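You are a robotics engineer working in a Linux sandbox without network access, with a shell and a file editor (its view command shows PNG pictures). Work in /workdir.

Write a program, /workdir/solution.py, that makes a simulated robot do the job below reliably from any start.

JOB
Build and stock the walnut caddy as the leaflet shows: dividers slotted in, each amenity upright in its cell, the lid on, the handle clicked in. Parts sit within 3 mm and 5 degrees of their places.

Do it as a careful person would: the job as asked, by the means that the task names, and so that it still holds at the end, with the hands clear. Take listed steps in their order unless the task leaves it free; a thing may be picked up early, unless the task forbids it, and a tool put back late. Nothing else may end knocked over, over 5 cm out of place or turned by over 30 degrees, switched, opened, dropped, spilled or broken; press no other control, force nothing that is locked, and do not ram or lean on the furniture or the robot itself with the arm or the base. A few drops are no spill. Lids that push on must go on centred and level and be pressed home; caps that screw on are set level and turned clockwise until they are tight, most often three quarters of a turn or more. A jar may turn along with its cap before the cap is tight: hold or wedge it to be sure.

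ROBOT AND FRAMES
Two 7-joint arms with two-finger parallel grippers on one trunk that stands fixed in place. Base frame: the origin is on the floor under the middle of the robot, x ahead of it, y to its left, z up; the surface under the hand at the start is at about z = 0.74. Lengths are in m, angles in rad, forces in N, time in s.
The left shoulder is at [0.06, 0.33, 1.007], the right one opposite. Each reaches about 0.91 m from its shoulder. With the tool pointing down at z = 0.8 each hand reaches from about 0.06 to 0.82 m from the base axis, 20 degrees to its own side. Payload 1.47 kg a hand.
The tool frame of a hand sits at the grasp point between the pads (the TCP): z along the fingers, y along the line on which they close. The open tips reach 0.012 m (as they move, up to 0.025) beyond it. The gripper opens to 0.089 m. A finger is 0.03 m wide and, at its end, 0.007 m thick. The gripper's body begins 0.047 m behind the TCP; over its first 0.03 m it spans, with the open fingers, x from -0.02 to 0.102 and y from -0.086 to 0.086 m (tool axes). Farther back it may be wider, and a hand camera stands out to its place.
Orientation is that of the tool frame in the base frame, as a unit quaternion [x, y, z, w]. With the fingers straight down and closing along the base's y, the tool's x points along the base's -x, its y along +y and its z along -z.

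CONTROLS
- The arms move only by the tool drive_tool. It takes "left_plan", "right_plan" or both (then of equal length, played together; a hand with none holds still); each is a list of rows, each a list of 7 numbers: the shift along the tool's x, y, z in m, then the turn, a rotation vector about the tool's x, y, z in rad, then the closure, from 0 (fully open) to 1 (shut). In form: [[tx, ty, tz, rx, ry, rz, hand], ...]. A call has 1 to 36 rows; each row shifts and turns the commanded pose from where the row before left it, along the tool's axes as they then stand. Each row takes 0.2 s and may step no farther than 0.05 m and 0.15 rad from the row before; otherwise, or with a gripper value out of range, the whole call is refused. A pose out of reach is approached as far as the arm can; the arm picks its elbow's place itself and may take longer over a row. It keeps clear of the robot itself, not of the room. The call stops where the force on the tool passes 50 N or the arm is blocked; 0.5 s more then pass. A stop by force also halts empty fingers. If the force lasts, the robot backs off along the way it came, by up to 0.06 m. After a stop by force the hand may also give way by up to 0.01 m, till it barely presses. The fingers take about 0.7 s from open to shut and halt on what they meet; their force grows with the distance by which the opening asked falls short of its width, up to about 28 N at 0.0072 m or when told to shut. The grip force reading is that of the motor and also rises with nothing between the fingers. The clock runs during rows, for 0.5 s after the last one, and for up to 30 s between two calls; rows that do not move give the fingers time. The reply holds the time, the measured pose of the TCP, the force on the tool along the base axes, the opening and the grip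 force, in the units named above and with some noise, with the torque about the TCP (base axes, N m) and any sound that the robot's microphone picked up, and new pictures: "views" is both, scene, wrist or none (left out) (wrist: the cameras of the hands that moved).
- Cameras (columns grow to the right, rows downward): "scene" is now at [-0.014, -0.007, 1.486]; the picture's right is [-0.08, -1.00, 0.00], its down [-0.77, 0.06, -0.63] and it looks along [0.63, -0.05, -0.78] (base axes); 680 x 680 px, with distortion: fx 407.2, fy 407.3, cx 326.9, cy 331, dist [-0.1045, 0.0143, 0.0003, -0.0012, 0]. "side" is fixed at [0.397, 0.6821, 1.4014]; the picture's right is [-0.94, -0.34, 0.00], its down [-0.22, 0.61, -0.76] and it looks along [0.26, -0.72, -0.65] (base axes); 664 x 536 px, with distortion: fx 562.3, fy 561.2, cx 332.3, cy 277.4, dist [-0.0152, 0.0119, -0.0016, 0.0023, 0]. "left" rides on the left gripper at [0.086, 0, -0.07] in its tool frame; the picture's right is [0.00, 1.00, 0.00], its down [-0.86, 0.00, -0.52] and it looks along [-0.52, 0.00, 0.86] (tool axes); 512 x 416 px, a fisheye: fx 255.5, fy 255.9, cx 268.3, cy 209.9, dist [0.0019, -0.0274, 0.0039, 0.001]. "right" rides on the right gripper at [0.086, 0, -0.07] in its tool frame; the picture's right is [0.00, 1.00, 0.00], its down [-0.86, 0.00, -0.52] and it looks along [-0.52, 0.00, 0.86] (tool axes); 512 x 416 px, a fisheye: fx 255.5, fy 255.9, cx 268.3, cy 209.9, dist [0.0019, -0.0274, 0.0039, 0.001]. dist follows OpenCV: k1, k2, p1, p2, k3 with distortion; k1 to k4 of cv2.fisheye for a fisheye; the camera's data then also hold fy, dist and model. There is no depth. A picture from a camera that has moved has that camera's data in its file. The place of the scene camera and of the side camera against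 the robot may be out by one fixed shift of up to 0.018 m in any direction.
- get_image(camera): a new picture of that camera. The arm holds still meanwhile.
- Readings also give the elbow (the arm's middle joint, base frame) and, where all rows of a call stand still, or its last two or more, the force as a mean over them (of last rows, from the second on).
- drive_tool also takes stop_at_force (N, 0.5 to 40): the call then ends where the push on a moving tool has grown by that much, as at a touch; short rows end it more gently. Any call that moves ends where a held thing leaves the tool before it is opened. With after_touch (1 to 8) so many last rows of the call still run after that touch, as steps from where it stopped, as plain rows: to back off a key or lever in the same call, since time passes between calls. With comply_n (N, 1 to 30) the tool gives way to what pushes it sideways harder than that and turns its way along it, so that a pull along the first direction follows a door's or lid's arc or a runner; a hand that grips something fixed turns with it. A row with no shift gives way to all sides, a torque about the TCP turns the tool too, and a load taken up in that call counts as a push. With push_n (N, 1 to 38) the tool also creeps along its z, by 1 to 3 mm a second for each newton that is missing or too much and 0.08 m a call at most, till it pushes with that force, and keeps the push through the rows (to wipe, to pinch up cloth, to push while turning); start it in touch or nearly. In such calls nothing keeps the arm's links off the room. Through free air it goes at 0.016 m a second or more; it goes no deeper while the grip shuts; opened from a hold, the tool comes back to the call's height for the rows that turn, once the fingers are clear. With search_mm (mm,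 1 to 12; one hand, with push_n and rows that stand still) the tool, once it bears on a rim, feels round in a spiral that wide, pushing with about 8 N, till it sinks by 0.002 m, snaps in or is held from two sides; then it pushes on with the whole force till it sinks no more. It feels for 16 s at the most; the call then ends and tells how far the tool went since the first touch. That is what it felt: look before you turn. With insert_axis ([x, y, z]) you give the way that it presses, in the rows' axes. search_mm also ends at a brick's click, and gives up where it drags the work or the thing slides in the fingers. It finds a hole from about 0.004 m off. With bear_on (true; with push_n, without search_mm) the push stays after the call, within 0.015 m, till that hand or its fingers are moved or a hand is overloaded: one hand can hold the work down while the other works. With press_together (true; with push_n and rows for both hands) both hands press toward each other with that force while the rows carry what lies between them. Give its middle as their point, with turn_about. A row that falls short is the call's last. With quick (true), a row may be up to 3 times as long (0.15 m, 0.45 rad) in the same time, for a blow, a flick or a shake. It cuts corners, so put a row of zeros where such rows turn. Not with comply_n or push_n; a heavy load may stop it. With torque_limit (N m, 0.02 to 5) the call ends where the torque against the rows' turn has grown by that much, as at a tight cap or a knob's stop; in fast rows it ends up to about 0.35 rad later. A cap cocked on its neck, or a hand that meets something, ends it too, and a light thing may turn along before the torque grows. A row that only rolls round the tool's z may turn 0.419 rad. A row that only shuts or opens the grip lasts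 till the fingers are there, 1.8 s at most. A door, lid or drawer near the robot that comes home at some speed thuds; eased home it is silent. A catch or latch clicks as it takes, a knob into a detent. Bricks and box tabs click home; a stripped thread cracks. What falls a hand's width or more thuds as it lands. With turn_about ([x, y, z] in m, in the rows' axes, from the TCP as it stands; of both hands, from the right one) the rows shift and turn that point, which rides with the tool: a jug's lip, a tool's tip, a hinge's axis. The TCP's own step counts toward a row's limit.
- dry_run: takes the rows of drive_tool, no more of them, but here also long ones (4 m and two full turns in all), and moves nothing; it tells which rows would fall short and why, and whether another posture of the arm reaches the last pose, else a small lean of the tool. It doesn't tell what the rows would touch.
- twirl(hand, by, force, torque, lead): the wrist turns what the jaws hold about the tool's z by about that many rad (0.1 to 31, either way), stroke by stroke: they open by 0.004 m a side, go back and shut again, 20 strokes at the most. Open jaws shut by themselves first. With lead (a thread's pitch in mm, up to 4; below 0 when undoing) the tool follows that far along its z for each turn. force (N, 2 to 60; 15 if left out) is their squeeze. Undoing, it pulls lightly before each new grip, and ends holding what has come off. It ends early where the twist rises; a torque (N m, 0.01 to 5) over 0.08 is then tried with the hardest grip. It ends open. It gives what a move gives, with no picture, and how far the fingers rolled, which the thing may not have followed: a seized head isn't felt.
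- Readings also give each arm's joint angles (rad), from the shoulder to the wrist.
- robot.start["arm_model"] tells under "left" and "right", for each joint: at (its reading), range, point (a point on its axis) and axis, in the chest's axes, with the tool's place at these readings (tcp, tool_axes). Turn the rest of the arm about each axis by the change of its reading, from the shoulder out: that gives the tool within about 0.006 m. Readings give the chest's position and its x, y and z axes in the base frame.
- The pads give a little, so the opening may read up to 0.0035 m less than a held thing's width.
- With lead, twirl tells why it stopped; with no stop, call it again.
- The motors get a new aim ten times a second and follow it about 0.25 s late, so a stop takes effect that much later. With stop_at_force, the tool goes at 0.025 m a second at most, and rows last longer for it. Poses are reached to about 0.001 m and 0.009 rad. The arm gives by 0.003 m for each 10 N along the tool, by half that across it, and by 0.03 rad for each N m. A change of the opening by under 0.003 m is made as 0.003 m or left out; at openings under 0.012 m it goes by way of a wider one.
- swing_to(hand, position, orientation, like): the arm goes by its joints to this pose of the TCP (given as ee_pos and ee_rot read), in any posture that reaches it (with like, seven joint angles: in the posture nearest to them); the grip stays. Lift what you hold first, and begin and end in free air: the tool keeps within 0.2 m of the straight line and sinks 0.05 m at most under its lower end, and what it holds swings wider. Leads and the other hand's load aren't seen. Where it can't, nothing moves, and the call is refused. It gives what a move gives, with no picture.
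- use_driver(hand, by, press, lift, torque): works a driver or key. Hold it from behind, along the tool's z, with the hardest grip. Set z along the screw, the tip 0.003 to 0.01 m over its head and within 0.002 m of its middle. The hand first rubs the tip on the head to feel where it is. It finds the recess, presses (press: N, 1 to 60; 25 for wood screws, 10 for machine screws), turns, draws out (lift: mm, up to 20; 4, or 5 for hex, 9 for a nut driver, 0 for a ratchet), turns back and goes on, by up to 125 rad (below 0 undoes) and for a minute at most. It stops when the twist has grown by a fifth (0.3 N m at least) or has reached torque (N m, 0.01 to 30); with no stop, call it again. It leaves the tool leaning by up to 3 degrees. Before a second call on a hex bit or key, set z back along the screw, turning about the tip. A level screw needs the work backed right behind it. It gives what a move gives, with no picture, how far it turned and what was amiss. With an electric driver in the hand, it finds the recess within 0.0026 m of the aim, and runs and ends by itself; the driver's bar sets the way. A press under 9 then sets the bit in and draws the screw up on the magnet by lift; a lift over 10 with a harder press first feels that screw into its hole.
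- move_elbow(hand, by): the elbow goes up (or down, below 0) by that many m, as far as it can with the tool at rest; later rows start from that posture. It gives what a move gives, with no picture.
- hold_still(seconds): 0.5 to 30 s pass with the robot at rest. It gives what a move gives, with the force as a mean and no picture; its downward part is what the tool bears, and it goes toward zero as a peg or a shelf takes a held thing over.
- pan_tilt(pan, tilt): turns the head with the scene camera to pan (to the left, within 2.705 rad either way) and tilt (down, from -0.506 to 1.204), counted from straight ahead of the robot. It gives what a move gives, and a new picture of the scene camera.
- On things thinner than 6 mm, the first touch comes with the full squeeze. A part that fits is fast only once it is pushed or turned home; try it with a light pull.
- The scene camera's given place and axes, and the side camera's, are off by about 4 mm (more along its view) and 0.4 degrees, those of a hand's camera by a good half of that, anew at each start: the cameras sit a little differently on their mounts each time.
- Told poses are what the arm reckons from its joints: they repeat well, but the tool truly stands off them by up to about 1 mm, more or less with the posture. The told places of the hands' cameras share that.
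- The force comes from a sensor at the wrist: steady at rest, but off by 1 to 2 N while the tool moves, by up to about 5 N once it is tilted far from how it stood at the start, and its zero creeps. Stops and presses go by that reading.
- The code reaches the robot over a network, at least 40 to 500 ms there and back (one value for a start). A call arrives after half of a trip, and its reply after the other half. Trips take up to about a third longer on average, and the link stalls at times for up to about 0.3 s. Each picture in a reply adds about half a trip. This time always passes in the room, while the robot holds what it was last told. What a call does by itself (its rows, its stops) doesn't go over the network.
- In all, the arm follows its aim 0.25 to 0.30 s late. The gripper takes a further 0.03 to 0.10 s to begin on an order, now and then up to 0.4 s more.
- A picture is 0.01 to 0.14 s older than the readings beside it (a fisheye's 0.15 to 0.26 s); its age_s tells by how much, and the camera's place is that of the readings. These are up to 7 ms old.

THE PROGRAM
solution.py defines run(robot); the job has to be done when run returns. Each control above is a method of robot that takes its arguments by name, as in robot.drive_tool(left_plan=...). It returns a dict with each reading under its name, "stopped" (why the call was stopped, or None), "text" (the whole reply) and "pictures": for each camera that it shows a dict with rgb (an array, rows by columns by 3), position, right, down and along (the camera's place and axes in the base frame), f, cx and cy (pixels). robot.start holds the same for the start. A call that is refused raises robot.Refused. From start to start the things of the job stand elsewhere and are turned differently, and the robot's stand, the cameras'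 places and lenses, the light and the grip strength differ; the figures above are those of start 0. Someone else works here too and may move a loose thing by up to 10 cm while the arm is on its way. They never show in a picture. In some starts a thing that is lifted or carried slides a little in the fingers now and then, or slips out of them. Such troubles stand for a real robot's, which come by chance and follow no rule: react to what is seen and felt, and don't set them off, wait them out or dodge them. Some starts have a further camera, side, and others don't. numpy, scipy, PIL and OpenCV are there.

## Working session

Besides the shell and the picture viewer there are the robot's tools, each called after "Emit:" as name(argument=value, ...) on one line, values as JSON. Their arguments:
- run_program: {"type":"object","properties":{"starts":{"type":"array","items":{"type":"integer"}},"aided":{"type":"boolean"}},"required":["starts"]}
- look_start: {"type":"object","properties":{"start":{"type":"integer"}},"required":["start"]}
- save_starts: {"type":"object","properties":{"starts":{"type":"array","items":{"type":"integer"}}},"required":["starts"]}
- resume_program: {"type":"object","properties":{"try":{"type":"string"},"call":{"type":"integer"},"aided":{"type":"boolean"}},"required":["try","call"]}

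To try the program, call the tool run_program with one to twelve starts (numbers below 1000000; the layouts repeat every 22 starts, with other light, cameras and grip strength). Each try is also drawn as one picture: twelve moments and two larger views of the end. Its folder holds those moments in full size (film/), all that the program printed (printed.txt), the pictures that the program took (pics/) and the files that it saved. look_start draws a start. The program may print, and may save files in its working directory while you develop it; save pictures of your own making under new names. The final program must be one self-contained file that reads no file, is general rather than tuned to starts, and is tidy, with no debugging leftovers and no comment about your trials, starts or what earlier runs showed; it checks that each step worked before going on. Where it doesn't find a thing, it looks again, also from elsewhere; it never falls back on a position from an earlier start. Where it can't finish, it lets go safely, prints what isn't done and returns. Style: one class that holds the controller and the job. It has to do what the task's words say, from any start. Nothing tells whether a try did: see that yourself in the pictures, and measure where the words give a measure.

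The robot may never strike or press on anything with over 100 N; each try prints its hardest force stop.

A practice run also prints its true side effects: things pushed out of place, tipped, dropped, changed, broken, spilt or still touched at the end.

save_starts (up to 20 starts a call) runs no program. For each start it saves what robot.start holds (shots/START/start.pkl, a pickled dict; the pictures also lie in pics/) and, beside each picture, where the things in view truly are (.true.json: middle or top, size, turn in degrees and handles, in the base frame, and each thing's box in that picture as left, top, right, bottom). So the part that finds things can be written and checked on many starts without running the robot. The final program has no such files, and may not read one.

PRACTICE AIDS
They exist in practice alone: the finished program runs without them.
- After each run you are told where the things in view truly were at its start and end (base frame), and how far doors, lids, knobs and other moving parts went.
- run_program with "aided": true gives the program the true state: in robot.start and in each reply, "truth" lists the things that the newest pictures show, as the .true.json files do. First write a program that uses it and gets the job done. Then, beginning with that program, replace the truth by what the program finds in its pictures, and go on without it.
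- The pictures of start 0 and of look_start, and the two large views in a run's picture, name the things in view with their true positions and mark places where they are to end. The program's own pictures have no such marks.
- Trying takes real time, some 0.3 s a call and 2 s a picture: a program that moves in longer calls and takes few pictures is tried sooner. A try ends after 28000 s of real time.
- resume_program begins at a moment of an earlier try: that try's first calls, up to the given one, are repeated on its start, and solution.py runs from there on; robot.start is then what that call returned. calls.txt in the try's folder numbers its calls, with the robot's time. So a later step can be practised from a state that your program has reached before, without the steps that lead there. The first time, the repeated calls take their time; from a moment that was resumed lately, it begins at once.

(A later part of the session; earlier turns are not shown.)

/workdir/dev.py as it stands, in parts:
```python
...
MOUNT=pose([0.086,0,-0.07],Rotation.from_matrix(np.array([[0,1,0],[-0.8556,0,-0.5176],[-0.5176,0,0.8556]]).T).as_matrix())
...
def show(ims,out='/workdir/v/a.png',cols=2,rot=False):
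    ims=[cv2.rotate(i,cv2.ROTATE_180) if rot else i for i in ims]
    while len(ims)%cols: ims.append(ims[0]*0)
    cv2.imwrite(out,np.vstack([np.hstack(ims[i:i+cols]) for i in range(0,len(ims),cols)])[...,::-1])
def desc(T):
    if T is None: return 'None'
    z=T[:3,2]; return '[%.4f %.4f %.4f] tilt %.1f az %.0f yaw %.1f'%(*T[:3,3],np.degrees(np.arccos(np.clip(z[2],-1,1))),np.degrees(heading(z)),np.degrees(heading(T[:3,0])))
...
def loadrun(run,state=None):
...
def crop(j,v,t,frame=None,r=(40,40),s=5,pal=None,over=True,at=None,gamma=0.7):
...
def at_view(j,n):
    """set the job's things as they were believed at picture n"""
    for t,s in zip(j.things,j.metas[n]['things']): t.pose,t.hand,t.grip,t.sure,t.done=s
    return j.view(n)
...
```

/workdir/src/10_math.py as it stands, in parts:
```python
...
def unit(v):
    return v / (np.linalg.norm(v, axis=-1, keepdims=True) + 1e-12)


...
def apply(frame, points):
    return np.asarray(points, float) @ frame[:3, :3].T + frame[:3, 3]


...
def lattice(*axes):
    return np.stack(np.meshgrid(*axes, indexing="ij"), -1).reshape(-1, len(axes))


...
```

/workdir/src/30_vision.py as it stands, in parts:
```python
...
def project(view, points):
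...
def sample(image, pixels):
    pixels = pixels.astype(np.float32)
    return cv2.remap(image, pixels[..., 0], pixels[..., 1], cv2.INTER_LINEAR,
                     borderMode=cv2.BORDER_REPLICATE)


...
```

```bash
cd /workdir && cat src/65_carry.py src/70_job.py; echo ------; cat devwrap.py m4.py build.sh ed.py dev.py lg.sh lgf.sh fin.py
```

```text
    # ------------------------------------------------------------ picking and putting down

    def pick(self, plan):
        """Takes hold of a thing after a last look at it. Tells whether the hand has it."""
        thing, hand, hold, before = plan.thing, plan.hand, plan.hold, plan.thing.pose
        if not self.enter(hand, plan.path, plan.gap):
            return False
        view = self.look(hand)
        if not self.track(thing, [view]) or not self.review(view):
            return False
        goal = thing.pose @ invert(before) @ plan.source.tool
        if np.linalg.norm((goal - plan.source.tool)[:3, 3]) > 5 * MM:
            return False
        if self.feel_to(hand, shifted(goal, Z * 0.03), 6) and self.feel_to(hand, goal, 6):
            self.set_gap(hand, hold.width - CARTON_SQUEEZE if thing.shape.kind == "carton" else 0)
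            log("   grip", self.gap(hand), self.reading[hand + "_finger_force"], self.force(hand))
            if self.holds(hand, hold.width):
                miss = (invert(self.tool_pose(hand)) @ goal)[:3, 3]
                thing.hand, thing.width = hand, hold.width
                thing.grip = shifted(invert(hold.tool), miss * [1, 0, 1])
                return True
            self.set_gap(hand, plan.gap)
        self.drive(hand, [plan.path[0]], step=0.015)
        self.lose(thing)
        return False

    def carry(self, thing, goal):
        """Takes a held thing up and over to just above a pose."""
        hand, end = thing.hand, goal @ invert(thing.grip)
        way = self.route(self.aim[hand], end, self.gap(hand), self.solids(hand), apply(thing.grip, thing.shape.cloud))
        return (way is not None and self.drive(hand, way[1:2], step=0.012)
                and self.drive(hand, way[2:3], step=0.025, angle=0.1))

    def sight_load(self, thing, views):
        """How a held thing sits between the pads in these views, where it may have slid or turned."""
        self.screen_for(thing, views)
        here = self.tool_pose(thing.hand)
        axes, start = here[:3, :3], here @ thing.grip
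        slack = [3 * MM, 0.8 * MM * len(views), 3 * MM, 0.01, 0.05, 0.01]
        if thing is self.handle:
            slack = [3 * MM] * 3 + [0.04, 0.02, 0.01]
        slid = climb(views, thing, start, 3 * MM, 4 * DEG, axes.T[::2], axes.T[1:2])[0]
        fits = [fit_edges(views, thing.shape, frame, slack, axes)[:2] for frame in (start, slid)]
        scores = [merit(views, thing, *fit) for fit in fits]
        frame = fits[int(scores[1] > scores[0] + 0.08)][0]
        change = invert(here) @ frame @ invert(thing.grip)
        log("   load", views[0].hand, len(views), "shift", ((apply(invert(here) @ frame, thing.shape.middle) - apply(thing.grip, thing.shape.middle)) / MM).round(1),
            "turn", (turn_between(np.eye(4), change) / DEG).round(1), np.round(scores, 2))
        return invert(here) @ frame

    def side_views(self, thing):
        """Pictures of a held thing from two sides, taken by the other hand."""
        hand = other_hand(thing.hand)
        point, side = apply(thing.pose, [0, 0, 0.01]), side_of(self.arms[hand])
        return [view for yaws in ([20, 30, 10, 45], [65, 55, 75, 85])
                for view in self.look_at(hand, point, -side * np.array(yaws) * DEG, lean=0.4)]

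    def check_grip(self, thing, view, closely):
        """Corrects how a thing sits in the hand, where that has changed or has to be known exactly."""
        if not closely:
            offset, angle = misfit(thing.shape, self.sight_load(thing, [view]), thing.grip)
            closely = offset > 3 * MM or angle > 4 * DEG
        views = self.aligned(self.side_views(thing)) if closely else []
        if views:
            thing.grip = self.sight_load(thing, views)

    def height_over(self, thing, target):
        return (apply(thing.pose, thing.shape.middle) - apply(target, thing.shape.middle))[2]

    def tool_for(self, thing, target, height):
        return shifted(target, Z * height) @ invert(thing.grip)

    def feel_in(self, thing, target, depth, spacing=0.0):
        """Lowers a held thing into an opening this deep; where it meets the rim, it tries round about."""
        hand = thing.hand
        around = [turn(Z * a * DEG) @ X * spacing for a in (0, 180, 60, 240, 120, 300)] if spacing else []
        for offset in [0 * X, *around]:
            trial = shifted(target, offset)
            if self.drive(hand, [self.tool_for(thing, trial, depth + 5 * MM)], step=0.012):
                self.feel_to(hand, self.tool_for(thing, trial, -3 * MM), 4, 2 * MM if spacing else 3 * MM)
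            if not thing.hand:
                return False
            log("   in", (offset / MM).round(1), ((thing.pose - target)[:3, 3] / MM).round(1))
            if self.height_over(thing, target) < 0.4 * depth:
                return True
        return False

    def press(self, hand, forces):
        """Pushes straight down ever harder, yielding sideways, until something snaps. Then it relaxes."""
        snaps, rest, axes = self.snaps, self.force(hand), self.aim[hand][:3, :3]
        for force in forces:
            aside = (self.force(hand) - rest) * [1, 1, 0] * 0.15 * MM
            rows = [[*(aside @ axes), 0, 0, 0]] + [[0] * 6] * 8
            if not self.play(hand, rows, push_n=force, insert_axis=(-axes[2]).tolist()) or self.snaps > snaps:
                break
        self.feel_to(hand, shifted(self.aim[hand], Z * 0.012), 2, MM)

    def press_lid(self, target):
        """Presses the lid home and draws it, with the jar, to the middle of their cell."""
        hand = self.lid.hand
        self.press(hand, (10, 20, 30, 38) if LIDTEST else (10,))
        if self.lid.hand and self.height_over(self.lid, target) > 1.5 * MM:
            self.press(hand, (18, 26, 35))
        if not self.lid.hand or self.height_over(self.lid, target) > 2.5 * MM:
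            return False
        middle = at_height(self.goal(self.lid), self.lid.pose[2, 3])
        self.feel_to(hand, shifted(self.aim[hand], (middle - self.lid.pose)[:3, 3]), 5, MM)
        return bool(self.lid.hand)

    def click_handle(self, snaps):
        """Pushes the handle down its sockets. Tells whether it snapped in and stands a light pull."""
        hand = self.handle.hand
        if self.snaps == snaps:
            self.press(hand, (10, 18, 26, 32, 38, 38))
        fast = not self.feel_to(hand, shifted(self.aim[hand], Z * 5 * MM), 3, MM)
        log("   click", self.snaps - snaps, fast)
        return fast and self.snaps > snaps and bool(self.handle.hand)

    def slot_in(self, thing, target):
        """Dips one end of a divider into its groove, then the other, and pushes it down."""
        hand, half = thing.hand, thing.shape.half[0]
        slope = 4.5 * MM / half
        for across, way in ((0, 1), (0, -1), (1, 1), (-1, -1), (1, -1), (-1, 1)):
            trial = target @ pose((-1.3 * MM * way, across * MM, 0), turn(Y * slope * way))
            clear = self.drive(hand, [self.tool_for(thing, trial, 0.039)], step=0.01, angle=0.03)
            rest = self.torque(hand)
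            if clear and self.feel_to(hand, self.tool_for(thing, trial, 0.030), 3, MM):
                self.feel_to(hand, shifted(self.aim[hand], target[:3, 0] * way * 2.6 * MM), 2, 0.5 * MM)
                corner = apply(self.aim[hand] @ thing.grip, X * half * way)
                level = shifted(turned(self.aim[hand], -target[:3, 1] * slope * way, corner), -Z * MM)
                for aside in (0, 1, 2, -1, -2):
                    swung = turned(level, Z * aside * 0.6 * MM / half, corner)
                    if not thing.hand or not self.feel_to(hand, swung, 5, MM if aside == 0 else 0.25 * MM):
                        break
                    tipping = way * (self.torque(hand) - rest) @ target[:3, 1]
                    log("   tipping", aside, round(tipping, 2))
                    if tipping < 0.12:
                        self.feel_to(hand, shifted(swung, -Z * 0.028), 12, 2 * MM)
                        break
            if not thing.hand:
                return False
            log("   slot", across, way, ((thing.pose - target)[:3, 3] / MM).round(1))
            if self.height_over(thing, target) < 0.02:
                return self.height_over(thing, target) < 2.5 * MM
        return False

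    def seat(self, thing, target):
        """Brings a held thing down to its place in the way that its kind needs. Tells whether it got there."""
        if thing.shape.kind == "divider":
            return self.slot_in(thing, target)
        if thing is self.handle:
            snaps = self.snaps
            return self.feel_in(thing, target, RIM - HANDLE_SEAT, 1.8 * MM) and self.click_handle(snaps)
        if thing is self.lid:
            return self.feel_in(thing, target, 7 * MM, 1.3 * MM) and self.press_lid(target)
        return self.feel_in(thing, target, RIM - FLOOR)

    def deliver(self, plan):
        """Takes a held thing to the plan's end. Tells whether it rests there."""
        thing, target = plan.thing, plan.target.frame
        for attempt in range(3):
            if not thing.hand or not self.carry(thing, target):
                return False
            view, tray = self.look(plan.hand), self.tray.pose
            if plan.direct and not self.follow_tray(view):
                return False
            target = self.tray.pose @ invert(tray) @ target
            self.check_grip(thing, view, attempt > 0 or thing.shape.symmetry == 2)
            if self.seat(thing, target) if plan.direct else self.feel_in(thing, target, 0.02):
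                return True
        return False

    def set_down(self, thing, frame):
        """Takes a held thing back to where it came from, or else lowers it until it rests."""
        if self.carry(thing, frame) and self.feel_in(thing, frame, 0.012, MM):
            return
        if thing.hand:
            self.feel_to(thing.hand, shifted(self.aim[thing.hand], -Z * 0.25), 4, 4 * MM)

    def let_go(self, hand):
        """Opens the fingers a little and draws them up clear of what they held."""
        thing = self.load(hand)
        if thing:
            if self.tool_pose(hand)[2, 3] > self.aim[hand][2, 3] + MM:
                self.drive(hand, [at_height(self.aim[hand], self.tool_pose(hand)[2, 3])])
            thing.hand = None
            self.set_gap(hand, max(thing.width + SNUG - 2 * MM, 0.014))
        self.drive(hand, [hover(self.arms[hand], self.aim[hand])], step=0.015)

    def transfer(self, plan):
        """Carries out a plan and looks where the thing then stands."""
        thing, hand = plan.thing, plan.hand
        log(" plan", thing.name, plan.direct, pd(plan))
        if not self.pick(plan):
            return
        source = self.tool_pose(hand) @ thing.grip
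        delivered = self.deliver(plan)
        if not delivered and thing.hand:
            self.set_down(thing, source)
        self.let_go(hand)
        if not delivered or not thing.sure:
            self.lose(thing)
            return
        thing.pose = shifted(thing.pose, -Z * self.height_over(thing, plan.target.frame))
        if plan.direct and thing is self.handle:
            thing.pose = self.goal(thing)
            return
        view = self.look(hand)
        if plan.direct:
            self.follow_tray(view)
        self.track(thing, [view])

    # ------------------------------------------------------------ the job

    def goal(self, thing):
        return self.tray.pose @ thing.place

    def is_home(self, thing):
        offset, angle = misfit(thing.shape, thing.pose, self.goal(thing))
        log("   misfit", thing.name, round(offset / MM, 1), round(angle / DEG, 1))
        return thing.sure and offset < np.interp(thing.tries, [2, 6], [2, 2.7]) * MM and angle < 3.5 * DEG

    def lid_is_on(self):
        return self.lid.pose is not None and \
            misfit(self.lid.shape, self.lid.pose, self.jar.pose @ pose(Z * LID_SEAT))[0] < 0.015

    def in_the_way(self, thing, reach):
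        """Loose things this near to where a thing is or belongs, the nearest first."""
        clouds = apply(thing.pose, thing.shape.cloud), apply(self.goal(thing), thing.shape.cloud)
        gaps = [(min(clearance(cloud, placed(other.shape.solids, other.pose), enough=reach) for cloud in clouds), k)
                for k, other in enumerate(self.steps) if other is not thing and other.sure and not other.done]
        return [self.steps[k] for gap, k in sorted(gaps) if gap < reach]

    def next_transfer(self, thing):
        """A transfer that brings a thing to its place, or nearer to that; None if there is none."""
        if thing is self.jar and self.lid_is_on():
            self.lid.done = False
            return self.plan_detour(self.lid)
        goal = self.jar.pose @ pose(Z * LID_SEAT) if thing is self.lid else self.goal(thing)
        blocking = [other for other in self.in_the_way(thing, 2 * MM)
                    if clearance(apply(goal, thing.shape.cloud), placed(other.shape.solids, other.pose)) < 2 * MM]
        plan = None if blocking else self.plan(thing, [goal])
        if plan:
            plan.direct = True
            return plan
        movable = blocking or [thing] + self.in_the_way(thing, 0.06)
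        return next(filter(None, map(self.plan_detour, movable)), None)

    def inspect(self):
        """Looks over the stocked tray from all round and notes what is off its place."""
        centre, views = self.tray.pose[:3, 3] + Z * 0.05, []
        for hand in HANDS:
            side = side_of(self.arms[hand])
            for yaws in ([0, 15, -15], [80, 65, 95]):
                views += self.look_at(hand, centre, side * np.array(yaws) * DEG, lean=0.3)
        if not any([self.follow_tray(view) for view in views]):
            return
        self.aligned(views)
        for thing in self.amenities + [self.lid]:
            if thing.done and not (thing is self.jar and self.lid.done):
                thing.done = self.track(thing, views) and self.is_home(thing)

    def complete_steps(self, things):
        """Brings these things to their places in their order, from wherever they are or get to."""
        while todo := [thing for thing in things if not thing.done]:
            thing = todo[0]
            if thing.tries >= TRIES:
                raise RuntimeError(f"the {thing.name} won't go to its place")
            if not self.tray.sure:
                self.locate_tray()
            for other in self.steps:
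                if not other.sure:
                    self.locate(other)
            if not thing.sure:
                raise RuntimeError(f"the {thing.name} is not to be found")
            thing.done = self.is_home(thing)
            if thing.done:
                if thing is self.lid:
                    self.jar.pose = thing.pose @ pose(-Z * LID_SEAT)
                self.mark(thing.name)
                continue
            thing.tries += 1
            plan = self.next_transfer(thing)
            if plan:
                self.transfer(plan)
            else:
                log(" NO PLAN", thing.name)
                self.lose(thing)

    def build(self):
        """Stocks the tray, lids the jar and clicks the handle in, with an inspection after each."""
        for things in (self.steps[:-2], self.steps[:-1], self.steps):
            while not all(thing.done for thing in things):
                self.complete_steps(things)
                self.inspect()
------


# ======================= development harness
import pickle, time, traceback, os
np.set_printoptions(precision=4, suppress=True, linewidth=220)
def desc(T):
    if T is None: return 'None'
    z=T[:3,2]; return '[%.4f %.4f %.4f] tilt %.1f az %.0f yaw %.1f'%(*T[:3,3],np.degrees(np.arccos(np.clip(abs(z[2]),-1,1))),np.degrees(heading(z)),np.degrees(heading(T[:3,0])))+(' DOWN' if z[2]<-0.05 else '')
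def pd(p):
    f=lambda e:'(sl%.0f w%.1f r%.1f)'%(np.degrees(np.arccos(-e.tool[2,2])),e.winding,e.room*1000)
    return '%s %s>%s c%.1f g%.0f'%(p.hand[0],f(p.source),f(p.target),p.cost,(p.gap-p.hold.width)*1000)
LOG=open('log.txt','w')
def log(*a):
    print(*a,file=LOG); LOG.flush()
def say(*a):
    print(*a); log(*a)
class Tap:
    def __init__(s,robot,n=0):
        s.r=robot; s.start=robot.start; s.Refused=robot.Refused; s.n=n; s.job=None; s.truth={}; s.verbose=True
    def err(s,h,r,k):
        if k!='drive_tool': return ''
        T=pose(r[h+'_ee_pos'],Rotation.from_quat(r[h+'_ee_rot']).as_matrix()); a=s.job.aim[h]
        return 'e[%.1f %.1f %.1f|%.0f %.0f %.0f]'%(*(T-a)[:3,3]*1000,*turn_between(a,T)*1000)
    def __getattr__(s,k):
        f=getattr(s.r,k)
        def call(**kw):
            try: r=f(**kw)
            except s.Refused as e:
                log('  REFUSED',k,e); raise
            s.n+=1
            for t in (r.get('truth') or {}).get('things',[]) if isinstance(r.get('truth'),dict) else (r.get('truth') or []): s.truth[t['name']]=t
            extra=[l for l in r['text'].split('\n') if l and not l.startswith(('clock','left_','right_','chest','head','left joints','right joints','stops so far'))]
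            h=kw.get('hand') or kw.get('camera') or ('left' if 'left_plan' in kw else 'right')
            if k!='get_image' and (s.verbose or r['stopped'] or extra):
                log('  #%d t%.0f %s %s'%(s.n,r['clock'],k[:5],h[0]),r[h+'_ee_pos'],s.err(h,r,k),'F',r[h+'_ft_force'],'T',[round(x,2) for x in r[h+'_ft_torque']],'gap',r[h+'_finger_gap'],r[h+'_finger_force'],r['stopped'] or '',' | '.join(extra)[:330],r[h+'_joint angles'] if r['stopped'] or 'reach' in r['text'] else '')
            return r
        return call
class Dev(CaddyBuilder):
    def look(self,hand):
        v=CaddyBuilder.look(self,hand); v.n=self.robot.n
        self.metas[v.n]=dict(hand=hand,tool=v.tool,gap=v.gap,things=[(t.pose,t.hand,t.grip,t.sure,t.done) for t in self.things],truth=self.reading.get('truth'))
        return v
    def state(self):
        return {k:v for k,v in vars(self).items() if k not in('robot','metas') and not callable(v)}
    def mark(self,tag):
        log('== mark %s call %d t%.0f cpu %.0f'%(tag,self.robot.n,self.reading['clock'],time.process_time()))
        st=self.state(); st['reading']={k:v for k,v in self.reading.items() if k!='pictures'}
        pickle.dump(st,open('state_%03d.pkl'%self.robot.n,'wb'))
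RESUME=None
LIDTEST=False
def run(robot):
    job=Dev.__new__(Dev); job.metas={}
    if RESUME:
        st=pickle.load(open('/workdir/runs/%s/state_%03d.pkl'%RESUME,'rb'))
        job.__init__(Record(start=st['reading'])); job.robot=Tap(robot,RESUME[1]); job.reading.update(robot.start)
        for k,v in st.items():
            if k in vars(job) and k not in ('reading','things','tray','dividers','amenities','jar','lid','handle','steps'): setattr(job,k,v)
        for a,b in zip(job.things,st['things']):
            a.sure=b.pose is not None
            for k in vars(a):
                if k not in ('name','shape','place') and hasattr(b,k): setattr(a,k,getattr(b,k))
    else: job.__init__(Tap(robot))
    job.robot.job=job
    try: main(job)
    except RuntimeError as e: say('GAVE UP',e)
    except Exception: traceback.print_exc(file=__import__('sys').stdout)
    log('== end',job.robot.n,job.reading['clock'],time.process_time())
    pickle.dump(dict(metas=job.metas,state=job.state()),open('metas.pkl','wb'))
def main(j):
    global LIDTEST
    LIDTEST=True
    if not RESUME:
        views=j.get_bearings()
        log('tray',desc(j.tray.pose),j.mount)
        j.take_stock(views)
        j.mark('stock')
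    j.build()
    for h in HANDS: j.park(h)
    print('done',[t.tries for t in j.steps])
#!/bin/sh
# build.sh main.py [try call]
cd /workdir
cat src/[0-8]*.py devwrap.py $1 > solution.py
if [ -n "$2" ]; then echo "RESUME=('$2',$3)" >> solution.py; fi
python -m py_compile solution.py && echo built
import re
def sub(f,a,b):
    f='/workdir/'+(f if '.' in f else 'src/'+f+'.py'); s=open(f).read(); assert s.count(a)==1,(f,a,s.count(a)); open(f,'w').write(s.replace(a,b))
def fn(f,name,new):
    """replace the function or method called name by new text (may be empty)"""
    f='/workdir/src/'+f+'.py'; s=open(f).read()
    m=re.search(r'^( *)(@\w+.*\n *)?def '+name+r'\(.*\n(?:(?:\1 +.*)?\n)*',s,re.M); assert m,(f,name)
    old=m.group(0); tail=old[len(old.rstrip('\n')):]
    open(f,'w').write(s[:m.start()]+(new.strip('\n')+tail if new.strip() else '')+s[m.end():])
import glob,json,pickle,os,sys,time
for _f in sorted(glob.glob('/workdir/src/[0-4]*.py')): exec(compile(open(_f).read(),_f,'exec'))
np.set_printoptions(precision=4,suppress=True,linewidth=200)
MOUNT=pose([0.086,0,-0.07],Rotation.from_matrix(np.array([[0,1,0],[-0.8556,0,-0.5176],[-0.5176,0,0.8556]]).T).as_matrix())
def loadview(f,gap=0.0888,err=None):
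    d=json.load(open(f+'.json')); d['rgb']=cv2.imread(f+'.png')[...,::-1].copy()
    v=make_view(f.split('_')[-1],d,None,gap); v.tool=v.told@invert(MOUNT); v.name=f; v.rgb=d['rgb']
    if err is not None: v.frame=v.told@pose(err[:3],turn(err[3:]))
    return v
def canvas(v,scale=2,gamma=0.7):
    im=255*(np.clip(v.image,0,255)/255.)**gamma
    return cv2.resize(im.astype(np.uint8),None,fx=scale,fy=scale,interpolation=cv2.INTER_CUBIC)
def dots(im,v,P,scale=2,col=(255,255,0),r=8):
    for u in (project(v,P)+0.5)*scale-0.5:
        cv2.circle(im,(int(round(u[0]*16)),int(round(u[1]*16))),r,col,-1,cv2.LINE_AA,4)
    return im
def show(ims,out='/workdir/v/a.png',cols=2,rot=False):
    ims=[cv2.rotate(i,cv2.ROTATE_180) if rot else i for i in ims]
    while len(ims)%cols: ims.append(ims[0]*0)
    cv2.imwrite(out,np.vstack([np.hstack(ims[i:i+cols]) for i in range(0,len(ims),cols)])[...,::-1])
def desc(T):
    if T is None: return 'None'
    z=T[:3,2]; return '[%.4f %.4f %.4f] tilt %.1f az %.0f yaw %.1f'%(*T[:3,3],np.degrees(np.arccos(np.clip(z[2],-1,1))),np.degrees(heading(z)),np.degrees(heading(T[:3,0])))
def pd(p):
    if p is None: return 'None'
    f=lambda e:'(sl%.0f w%.1f r%.1f)'%(np.degrees(np.arccos(np.clip(-e.tool[2,2],-1,1))),e.winding,e.room*1000)
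    return '%s %s>%s c%.1f g%.0f'%(p.hand[0],f(p.source),f(p.target),p.cost,(p.gap-p.hold.width)*1000)
def true_pose(t,sh):
    R=turn(Z*t['yaw']*DEG)@turn(X*t['tilt']*DEG)
    if sh.kind=='carton' and t['tilt']>45: R=turn(Z*t['yaw']*DEG)@turn(Y*t['tilt']*DEG)
    return pose(np.array(t['centre'])-R@sh.middle,R)
_src=''.join(open(_f).read() for _f in sorted(glob.glob('/workdir/src/[5-8]*.py')))
open('/workdir/v/_cls.py','w').write(_src); exec(compile(_src,'/workdir/v/_cls.py','exec'))
def fresh(i=0): return CaddyBuilder(Record(start=pickle.load(open(f'/workdir/shots/{i}/start.pkl','rb'))))
def adopt(j,st):
    """take a pickled state over into a job made by the present code"""
    for k,v in st.items():
        if k in ('reading','arms','aim','asked_gap','mount','table_colour','parked','station'): setattr(j,k,v)
    for a,b in zip(j.things,st['things']):
        for k in vars(a):
            if k not in ('name','shape','place') and hasattr(b,k): setattr(a,k,getattr(b,k))
    if j.station is not None:
        j.tops,j.fixtures=(placed(s,j.station) for s in workbench())
        j.fixtures+=[Record(**{**vars(s),'colour':'wood'}) for s in st['fixtures'][4:] if not s.round]
def loadrun(run,state=None):
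    M=pickle.load(open(f'/workdir/runs/{run}/metas.pkl','rb'))
    j=fresh(); adopt(j,M['state'] if state is None else pickle.load(open(f'/workdir/runs/{run}/state_{state:03d}.pkl','rb'))); j.metas=M['metas']; j.run=run
    files={h:[f[:-5] for f in sorted(glob.glob(f'/workdir/runs/{run}/pics/*_{h}.json'),key=lambda f:int(os.path.basename(f).split('_')[0])) if '/000_' not in f] for h in HANDS}
    def view(n):
        m=j.metas[n]; ks=[k for k in j.metas if j.metas[k]['hand']==m['hand']]; fs=files[m['hand']]
        if len(fs)>=len(ks): f=fs[ks.index(n)-len(ks)]
        else:
            d=[np.linalg.norm(np.array(json.load(open(f+'.json'))['position'])-(m['tool']@MOUNT)[:3,3])+1e-6*abs(i-ks.index(n)) for i,f in enumerate(fs)]
            if min(d)>0.002: return None
            f=fs[int(np.argmin(d))]
        v=loadview(f,m['gap'],j.mount[m['hand']]); v.tool=m['tool']; v.n=n; classify(v,j.table_colour[m['hand']]); return v
    j.view=view
    return j
def overlay(j,v,scale=1,things=None):
    im=canvas(v,scale)
    for t in things or j.things:
        if t.pose is None: continue
        j.screen_for(t,[v]); p,_=outline(t.shape,t.pose,v.frame[:3,3]); dots(im,v,p[unblocked(v,p,project(v,p))][::(2 if scale==1 else 1)],scale,r=6)
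    im=cv2.rotate(im,cv2.ROTATE_180); cv2.putText(im,str(v.n),(5,20),0,0.7,(0,255,255),2); return im
def crop(j,v,t,frame=None,r=(40,40),s=5,pal=None,over=True,at=None,gamma=0.7):
    frame=t.pose if frame is None else frame
    u=project(v,apply(frame,t.shape.middle if at is None else at)); j.screen_for(t,[v]); im=canvas(v,s,gamma)
    if pal:
        px=lattice(np.arange(v.image.shape[0]*1.),np.arange(v.image.shape[1]*1.))[:,::-1]
        im=cv2.resize(np.uint8(255*np.dstack([likeness(v,list(COLOURS).index(c),px).reshape(v.image.shape[:2]) for c in pal]).clip(0,1)),None,fx=s,fy=s,interpolation=cv2.INTER_NEAREST)
    if over:
        p,_=outline(t.shape,frame,v.frame[:3,3]); dots(im,v,p[unblocked(v,p,project(v,p))],s,r=14,col=(255,0,255))
    im=cv2.getRectSubPix(im,(2*r[0]*s,2*r[1]*s),(float(u[0]*s),float(u[1]*s)))
    im=cv2.rotate(im,cv2.ROTATE_180); cv2.putText(im,str(v.n),(5,20),0,0.7,(0,255,255),2); return im
def at_view(j,n):
    """set the job's things as they were believed at picture n"""
    for t,s in zip(j.things,j.metas[n]['things']): t.pose,t.hand,t.grip,t.sure,t.done=s
    return j.view(n)
log=print
#!/bin/sh
# compact log: lg.sh run [from-regex] [to-regex]
sed -n "/${2:-mark stock}/,/${3:-== end}/p" runs/$1/log.txt | grep -v '^   tray' | awk '!/^  #/ || /heard|left the tool|reach|blocked|passed/' | sed -E 's/stopped in row [0-9]+ \((left|right) hand\): the force on the tool changed[^|]*got/STOP/g; s/ az -?[0-9]+//; s/e\[[^]]*\]//' | cut -c1-${W:-150}
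#!/bin/sh
# full log, compacted: lgf.sh run from-regex to-regex
sed -n "/$2/,/${3:-== end}/p" runs/$1/log.txt | sed -E 's/stopped in row [0-9]+ \((left|right) hand\): the force on the tool changed[^|]*got/STOP/g; s/ \[[-0-9., ]{35,}\]$//; s/ az -?[0-9]+//; s/, /,/g; s/ drive//; s/gap //; s/ +$//' | cut -c1-${W:-150} | head -${N:-60}
"""true end state of aided runs against the plan"""
from dev import *
for run in sys.argv[1:]:
    M=pickle.load(open(f'runs/{run}/metas.pkl','rb')); T={}; D=[]
    for n,m in M['metas'].items():
        for t in m['truth'] or []: T[t['name']]=t
        d=[t['centre'] for t in m['truth'] or [] if 'divider' in t['name']]
        if len(d)==5: D=d
    j=fresh(); c=np.mean(D,0); s=''
    for t in j.amenities[:11]:
        k=next(v for n,v in T.items() if n.startswith(t.name)); e=(np.array(k['centre'])-c-t.place[:3,3])[:2]*1000
        s+=' %s %.1f%s'%(t.name[:4],np.hypot(*e),' TILT %d'%k['tilt'] if k['tilt'] else '')
    print(run,s)
```

```bash
cd /workdir && ls runs runs/019_start35 | head -80; ls shots | tr '\n' ' '; df -h . | tail -1; cat src/05_colours.py | cut -c1-200 | head -12
```

```text
runs:
003_start12
004_start0
005_start0
006_start0
007_start0
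008_start14
009_start0
010_start11
010_start4
010_start9
011_start9
012_start9
013_start9
014_start9
015_start9
016_start11
016_start5
016_start7
016_start9
017_start25
017_start27
017_start31
018_start31
019_start23
019_start30
019_start35
019_start36
019_start39

runs/019_start35:
calls.txt
film
film.png
log.txt
metas.pkl
pics
printed.txt
solution.py
state_055.pkl
state_078.pkl
state_101.pkl
state_124.pkl
state_147.pkl
state_183.pkl
state_200.pkl
state_213.pkl
state_226.pkl
state_239.pkl
state_252.pkl
state_265.pkl
state_278.pkl
state_291.pkl
state_307.pkl
state_351.pkl
state_364.pkl
state_395.pkl
state_428.pkl
state_468.pkl
state_505.pkl
0 1 10 11 12 13 14 15 16 17 18 19 2 20 21 22 23 3 4 5 6 7 8 9 /dev/vda        252G  1.9G   80G   3% /

# How the colours show, as clusters of tones relative to the table: share, means, spreads, correlations.
COLOURS = {
    "table": ((0.79, 0, 0, -1, 1.1, 1.0, 11, 0.35, 0.34, 0.37),
              (0.15, -1, -1, -23, 1.1, 1.1, 13, 0.18, -0.01, 0.19),
              (0.04, 0, -1, -47, 1.2, 1.2, 21, 0.04, 0.14, 0.34),
              (0.03, 7, -8, -25, 4.0, 4.8, 17, -0.88, -0.21, 0.33)),
    "paper": ((0.60, 11, -8, 22, 0.9, 1.0, 11, -0.31, -0.05, 0.32),
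              (0.19, 14, -12, -24, 5.8, 5.5, 16, -0.77, -0.01, 0.05),
              (0.13, 25, -24, -84, 10.2, 11.4, 18, -0.35, -0.10, -0.16),
              (0.07, 1, 0, -5, 1.2, 1.1, 13, -0.36, -0.36, 0.44)),
    "blue": ((0.73, -51, 40, -63, 6.0, 2.3, 27, -0.69, 0.20, 0.02),
```

```bash
cd /workdir && ./lg.sh 019_start35 "mark cream jar" "mark lid" | head -120
```

```text
== mark cream jar call 307 t684 cpu 51
   misfit face scrub 486.3 91.1
 plan face scrub False l (sl56 w2.4 r6.0)>(sl35 w2.4 r17.3) c3.0 g22
   track face scrub [0.5531 -0.3738 0.7600] tilt 87.6 yaw -85.1 1.01 moved [-0.3 -0.2  0.5]
   grip 0.0351 28.3 [ 0.1 -2.9 -0.3]
  #313 t699 drive l [0.5489, -0.3286, 0.8298]  F [0.0, -3.0, -0.6] T [0.2, 0.0, 0.01] gap 0.0 23.1 stopped in row 6 (left hand): the held thing left t
   find face scrub 2 [0.5507 -0.3659 0.7599] tilt 87.0 yaw -85.1 DOWN 1.05
   misfit face scrub 478.4 93.0
 plan face scrub False l (sl58 w2.4 r5.3)>(sl35 w2.4 r17.3) c3.1 g22
   track face scrub [0.5484 -0.3661 0.7601] tilt 86.6 yaw -90.2 DOWN 1.01 moved [-2.2 -0.2  0.2]
   grip 0.036 27.4 [ 0.4 -3.1 -0.4]
   load left 1 shift [ 1.5  0.2 -2.1] turn [ 0.2 -1.2 -0.1] [1.04 1.06]
   in [0. 0. 0.] [ 1.2 -1.   0.6]
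   track face scrub [0.3500 -0.0030 0.7398] tilt 0.4 yaw 75.1 0.93 moved [-1.2 -1.9 -0. ]
   misfit face scrub 207.6 0.4
 plan face scrub True r (sl0 w0.8 r30.0)>(sl0 w0.8 r5.8) c0.1 g22
   track face scrub [0.3492 -0.0012 0.7398] tilt 0.4 yaw 75.1 1.0 moved [-0.8  1.7 -0. ]
   grip 0.0356 27.5 [0.4 0.  0.2]
   load right 1 shift [-0.2  0.1  0.5] turn [ 0.1 -2.   0. ] [0.9  0.87]
   in [0. 0. 0.] [ 0.6 -0.2 -0.9]
   track face scrub [0.5053 0.1316 0.7629] tilt 0.3 yaw 0.1 0.92 moved [-0.6 -1.  -0. ]
   misfit face scrub 1.8 0.3
== mark face scrub call 351 t782 cpu 54
   misfit body butter 345.6 0.1
 plan body butter True r (sl0 w1.5 r28.6)>(sl0 w1.5 r2.7) c0.1 g22
   track body butter [0.4000 -0.2467 0.7400] tilt 0.1 yaw 0.0 1.13 moved [0.2 0.6 0. ]
   grip 0.0377 28.2 [ 0.6 -0.1  0.4]
   load right 1 shift [ 0.4 -0.4 -0.4] turn [-0.1  0.2 -0. ] [0.97 1.04]
   in [0. 0. 0.] [ 0.9  0.3 -0.3]
   track body butter [0.5068 0.0803 0.7621] tilt 0.2 yaw -44.9 0.84 moved [ 0.1 -0.8 -0. ]
   misfit body butter 1.4 0.2
== mark body butter call 364 t810 cpu 55
   misfit foot soak 172.0 0.1
 plan foot soak True l (sl0 w1.3 r24.1)>(sl0 w1.4 r2.2) c0.1 g22
   track foot soak [0.5700 -0.1282 0.7512] tilt 0.1 yaw -0.0 0.73 moved [0.6 1.9 0. ]
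   grip 0.0377 27.5 [0.8 0.4 0.7]
   load left 1 shift [ 1.1  0.2 -1. ] turn [0.  1.4 0. ] [0.55 0.55]
   in [0. 0. 0.] [-0.6 -0.7 -1. ]
   track foot soak [0.5031 0.0263 0.7623] tilt 0.3 yaw 44.7 0.86 moved [-1.9 -1.  -0. ]
   misfit foot soak 2.9 0.3
 plan foot soak True r (sl0 w1.5 r3.0)>(sl0 w1.5 r2.1) c0.1 g7
   track foot soak [0.5037 0.0274 0.7623] tilt 0.3 yaw 44.7 0.76 moved [ 0.5  1.2 -0. ]
   grip 0.0377 27.5 [ 0.5 -0.2  0.1]
   load right 1 shift [ 0.7  0.5 -0.8] turn [-0.1 -0.7  0. ] [0.57 0.56]
   in [0. 0. 0.] [-1.1  0.   0.1]
   track foot soak [0.5049 0.0295 0.7626] tilt 0.3 yaw -45.0 0.78 moved [-0.2  0.1 -0. ]
   misfit foot soak 1.0 0.3
== mark foot soak call 395 t874 cpu 58
   track mouth rinse [0.6107 0.1326 0.7622] tilt 0.3 yaw -15.1 1.18 moved [ 0.5  0.2 -0.7]
   misfit mouth rinse 1.2 0.3
   track hair balm [0.6103 0.0815 0.7622] tilt 0.2 yaw -0.2 1.19 moved [-0.2  0.3  0.2]
   misfit hair balm 0.7 0.2
   track bath foam [0.6109 0.0296 0.7624] tilt 0.3 yaw 15.0 1.2 moved [-0.6 -0.2  0.3]
   misfit bath foam 1.2 0.3
   track hand cream [0.6107 -0.0220 0.7623] tilt 0.1 yaw -15.1 0.92 moved [-0.5 -0.   0.7]
   misfit hand cream 1.3 0.1
   track sewing kit [0.5585 0.1336 0.7615] tilt 0.1 yaw 0.1 1.04 moved [ 0.1  0.1 -0.4]
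   misfit sewing kit 0.9 0.1
   track shoe sponge [0.5582 0.0817 0.7618] tilt 0.1 yaw -90.0 0.87 moved [-0.5 -0.1  0.1]
   misfit shoe sponge 0.8 0.1
   track cotton buds [0.5572 0.0291 0.7622] tilt 0.1 yaw -90.1 1.1 moved [-0.4 -0.2  0.2]
   misfit cotton buds 0.7 0.2
   track shaving foam [0.5580 -0.0220 0.7619] tilt 0.2 yaw -90.2 1.17 moved [-0.   0.2  0.3]
   misfit shaving foam 0.9 0.3
   track face scrub [0.5057 0.1319 0.7615] tilt 0.3 yaw 0.1 0.99 moved [ 0.3  0.2 -1.2]
   misfit face scrub 1.4 0.3
   track body butter [0.5066 0.0807 0.7614] tilt 0.2 yaw -44.9 1.09 moved [-0.1  0.7 -0.2]
   misfit body butter 1.0 0.2
   track foot soak [0.5054 0.0289 0.7615] tilt 0.3 yaw -45.0 1.04 moved [ 0.4 -0.5 -0.8]
   misfit foot soak 0.5 0.3
   track cream jar [0.5047 -0.0238 0.7617] tilt 0.3 yaw -0.2 1.12 moved [-0.2 -0.4  0.6]
   misfit cream jar 1.3 0.3
   misfit lid 252.5 0.0
 plan lid True l (sl0 w0.7 r13.8)>(sl0 w0.7 r7.0) c0.1 g22
   track lid [0.3874 0.1924 0.7396] tilt 0.0 yaw 0.0 1.09 moved [0.1 0.4 0. ]
   grip 0.0148 27.8 [0.9 0.4 0.4]
   load left 1 shift [-1.6  0.4  1.8] turn [ 0.   0.3 -0. ] [0.62 0.66]
   in [0. 0. 0.] [ 0.2 -0.1 -0.3]
   track lid [0.5066 -0.0225 0.7987] tilt 1.3 yaw -0.2 0.84 moved [-0.   1.4  0. ]
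   misfit lid 1.6 1.3
== mark lid call 428 t948 cpu 61
```

```bash
cd /workdir && cat > t.py <<'EOF'
from dev import *
ims=[]
for run,idx,rng in (('019_start35',8,(300,352)),('019_start39',9,(0,2000))):
    j=loadrun(run); t=j.amenities[idx]
    k=j.things.index(t) if False else [i for i,x in enumerate(j.things) if x is t][0]
    cnt=0
    for n,m in j.metas.items():
        P=m['things'][k][0]
        if not rng[0]<=n<=rng[1] or P is None: continue
        if m['things'][k][4]: continue
        d=np.linalg.norm((m['tool']@MOUNT)[:3,3]-P[:3,3])
        if d>0.27: continue
        v=at_view(j,n)
        u=project(v,apply(t.pose,t.shape.middle))
        if not(30<u[0]<480 and 30<u[1]<390): continue
        ims.append(crop(j,v,t,r=(50,50),s=3,over=False)); print(run,n,round(d,2),desc(t.pose),t.hand)
        cnt+=1
        if cnt>=10: break
show(ims,cols=5)
EOF
python t.py
```

```text
019_start35 309 0.19 [0.5534 -0.3736 0.7595] tilt 91.1 az 94 yaw -85.1 None
019_start35 318 0.19 [0.5523 -0.3732 0.7918] tilt 92.5 az 94 yaw -90.3 None
019_start35 320 0.2 [0.5523 -0.3732 0.7918] tilt 92.5 az 94 yaw -90.3 None
019_start35 324 0.19 [0.5507 -0.3659 0.7599] tilt 93.0 az 96 yaw -85.1 None
019_start35 330 0.13 [0.3508 -0.0013 0.7733] tilt 0.4 az 122 yaw 75.1 left
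019_start35 335 0.17 [0.3512 -0.0010 0.7398] tilt 0.4 az 122 yaw 75.1 None
019_start35 339 0.21 [0.3500 -0.0030 0.7398] tilt 0.4 az 121 yaw 75.1 None
019_start35 345 0.15 [0.5050 0.1326 0.8116] tilt 0.3 az -135 yaw 0.2 right
019_start35 351 0.21 [0.5059 0.1325 0.7629] tilt 0.3 az -135 yaw 0.1 None
019_start39 371 0.19 [0.5025 -0.3832 0.7594] tilt 91.9 az 94 yaw -86.0 None
019_start39 377 0.14 [0.3510 -0.0015 0.7759] tilt 0.0 az 65 yaw 75.1 left
019_start39 382 0.17 [0.3510 -0.0012 0.7394] tilt 0.2 az 114 yaw 75.1 None
019_start39 384 0.21 [0.3507 -0.0021 0.7394] tilt 0.2 az 112 yaw 75.1 None
019_start39 390 0.15 [0.5058 0.0813 0.8113] tilt 0.1 az 112 yaw 44.9 left
019_start39 395 0.21 [0.5065 0.0808 0.7618] tilt 0.1 az 112 yaw 44.9 None
```

View /workdir/v/a.png

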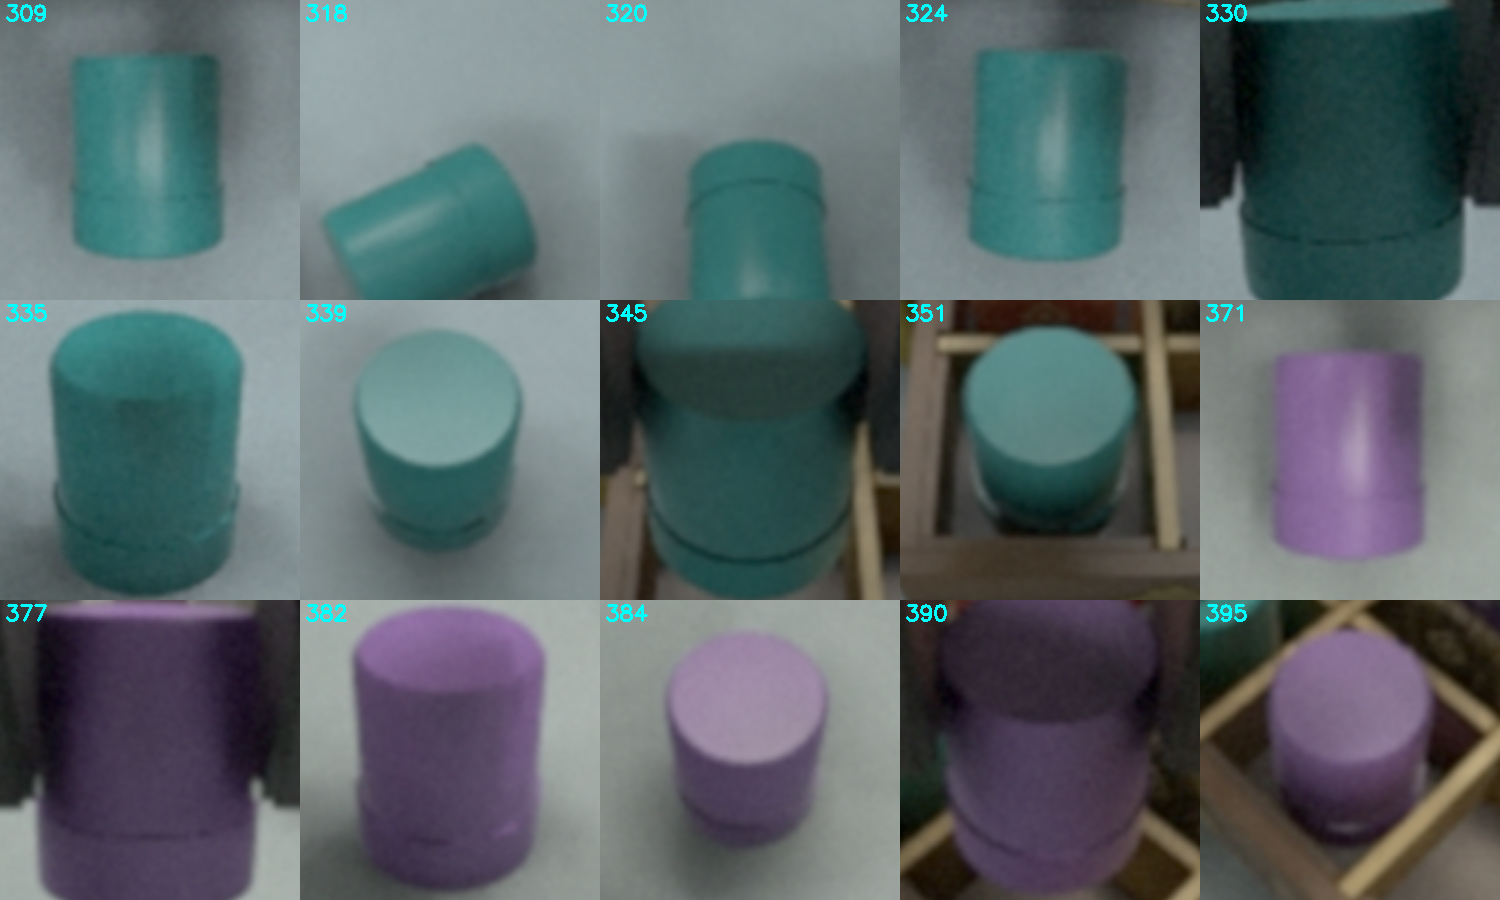

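```bash
cd /workdir && cat > t.py <<'EOF'
from dev import *
def face(v,frame,h,half=0.024,n=96):
    g=lattice(np.linspace(-half,half,n),np.linspace(-half,half,n),[h])
    px=project(v,apply(frame,g)).reshape(n,n,2)
    return sample(v.image,px)
ims=[]
for run in ('019_start35','019_start39','019_start36'):
    j=loadrun(run)
    for idx in range(4,12):
        t=j.amenities[idx]
        k=[i for i,x in enumerate(j.things) if x is t][0]
        c=[]
        for n,m in j.metas.items():
            P,hand,grip,sure,done=m['things'][k]
            if P is None or hand or not sure or P[2,2]<0.9: continue
            C=m['tool']@MOUNT; top=apply(P,[0,0,t.shape.height]); d=C[:3,3]-top
            if unit(d)[2]<0.6 or -unit(d)@C[:3,2]<0.88: continue
            c.append((np.linalg.norm(d),n))
        c.sort(); row=[]
        for d,n in c[:1]+c[len(c)//2:len(c)//2+1]:
            v=at_view(j,n); im=face(v,t.pose,t.shape.height)
            im=np.uint8(255*(im.clip(0,255)/255)**0.7); im=cv2.resize(im,(160,160)); cv2.putText(im,'%d %.2f'%(n,d),(2,14),0,0.5,(0,255,255),1); row.append(im)
        while len(row)<2: row.append(np.zeros((160,160,3),np.uint8))
        ims.append(np.vstack(row))
show(ims,cols=8)
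EOF
python t.py
```

```text
(no output)
```

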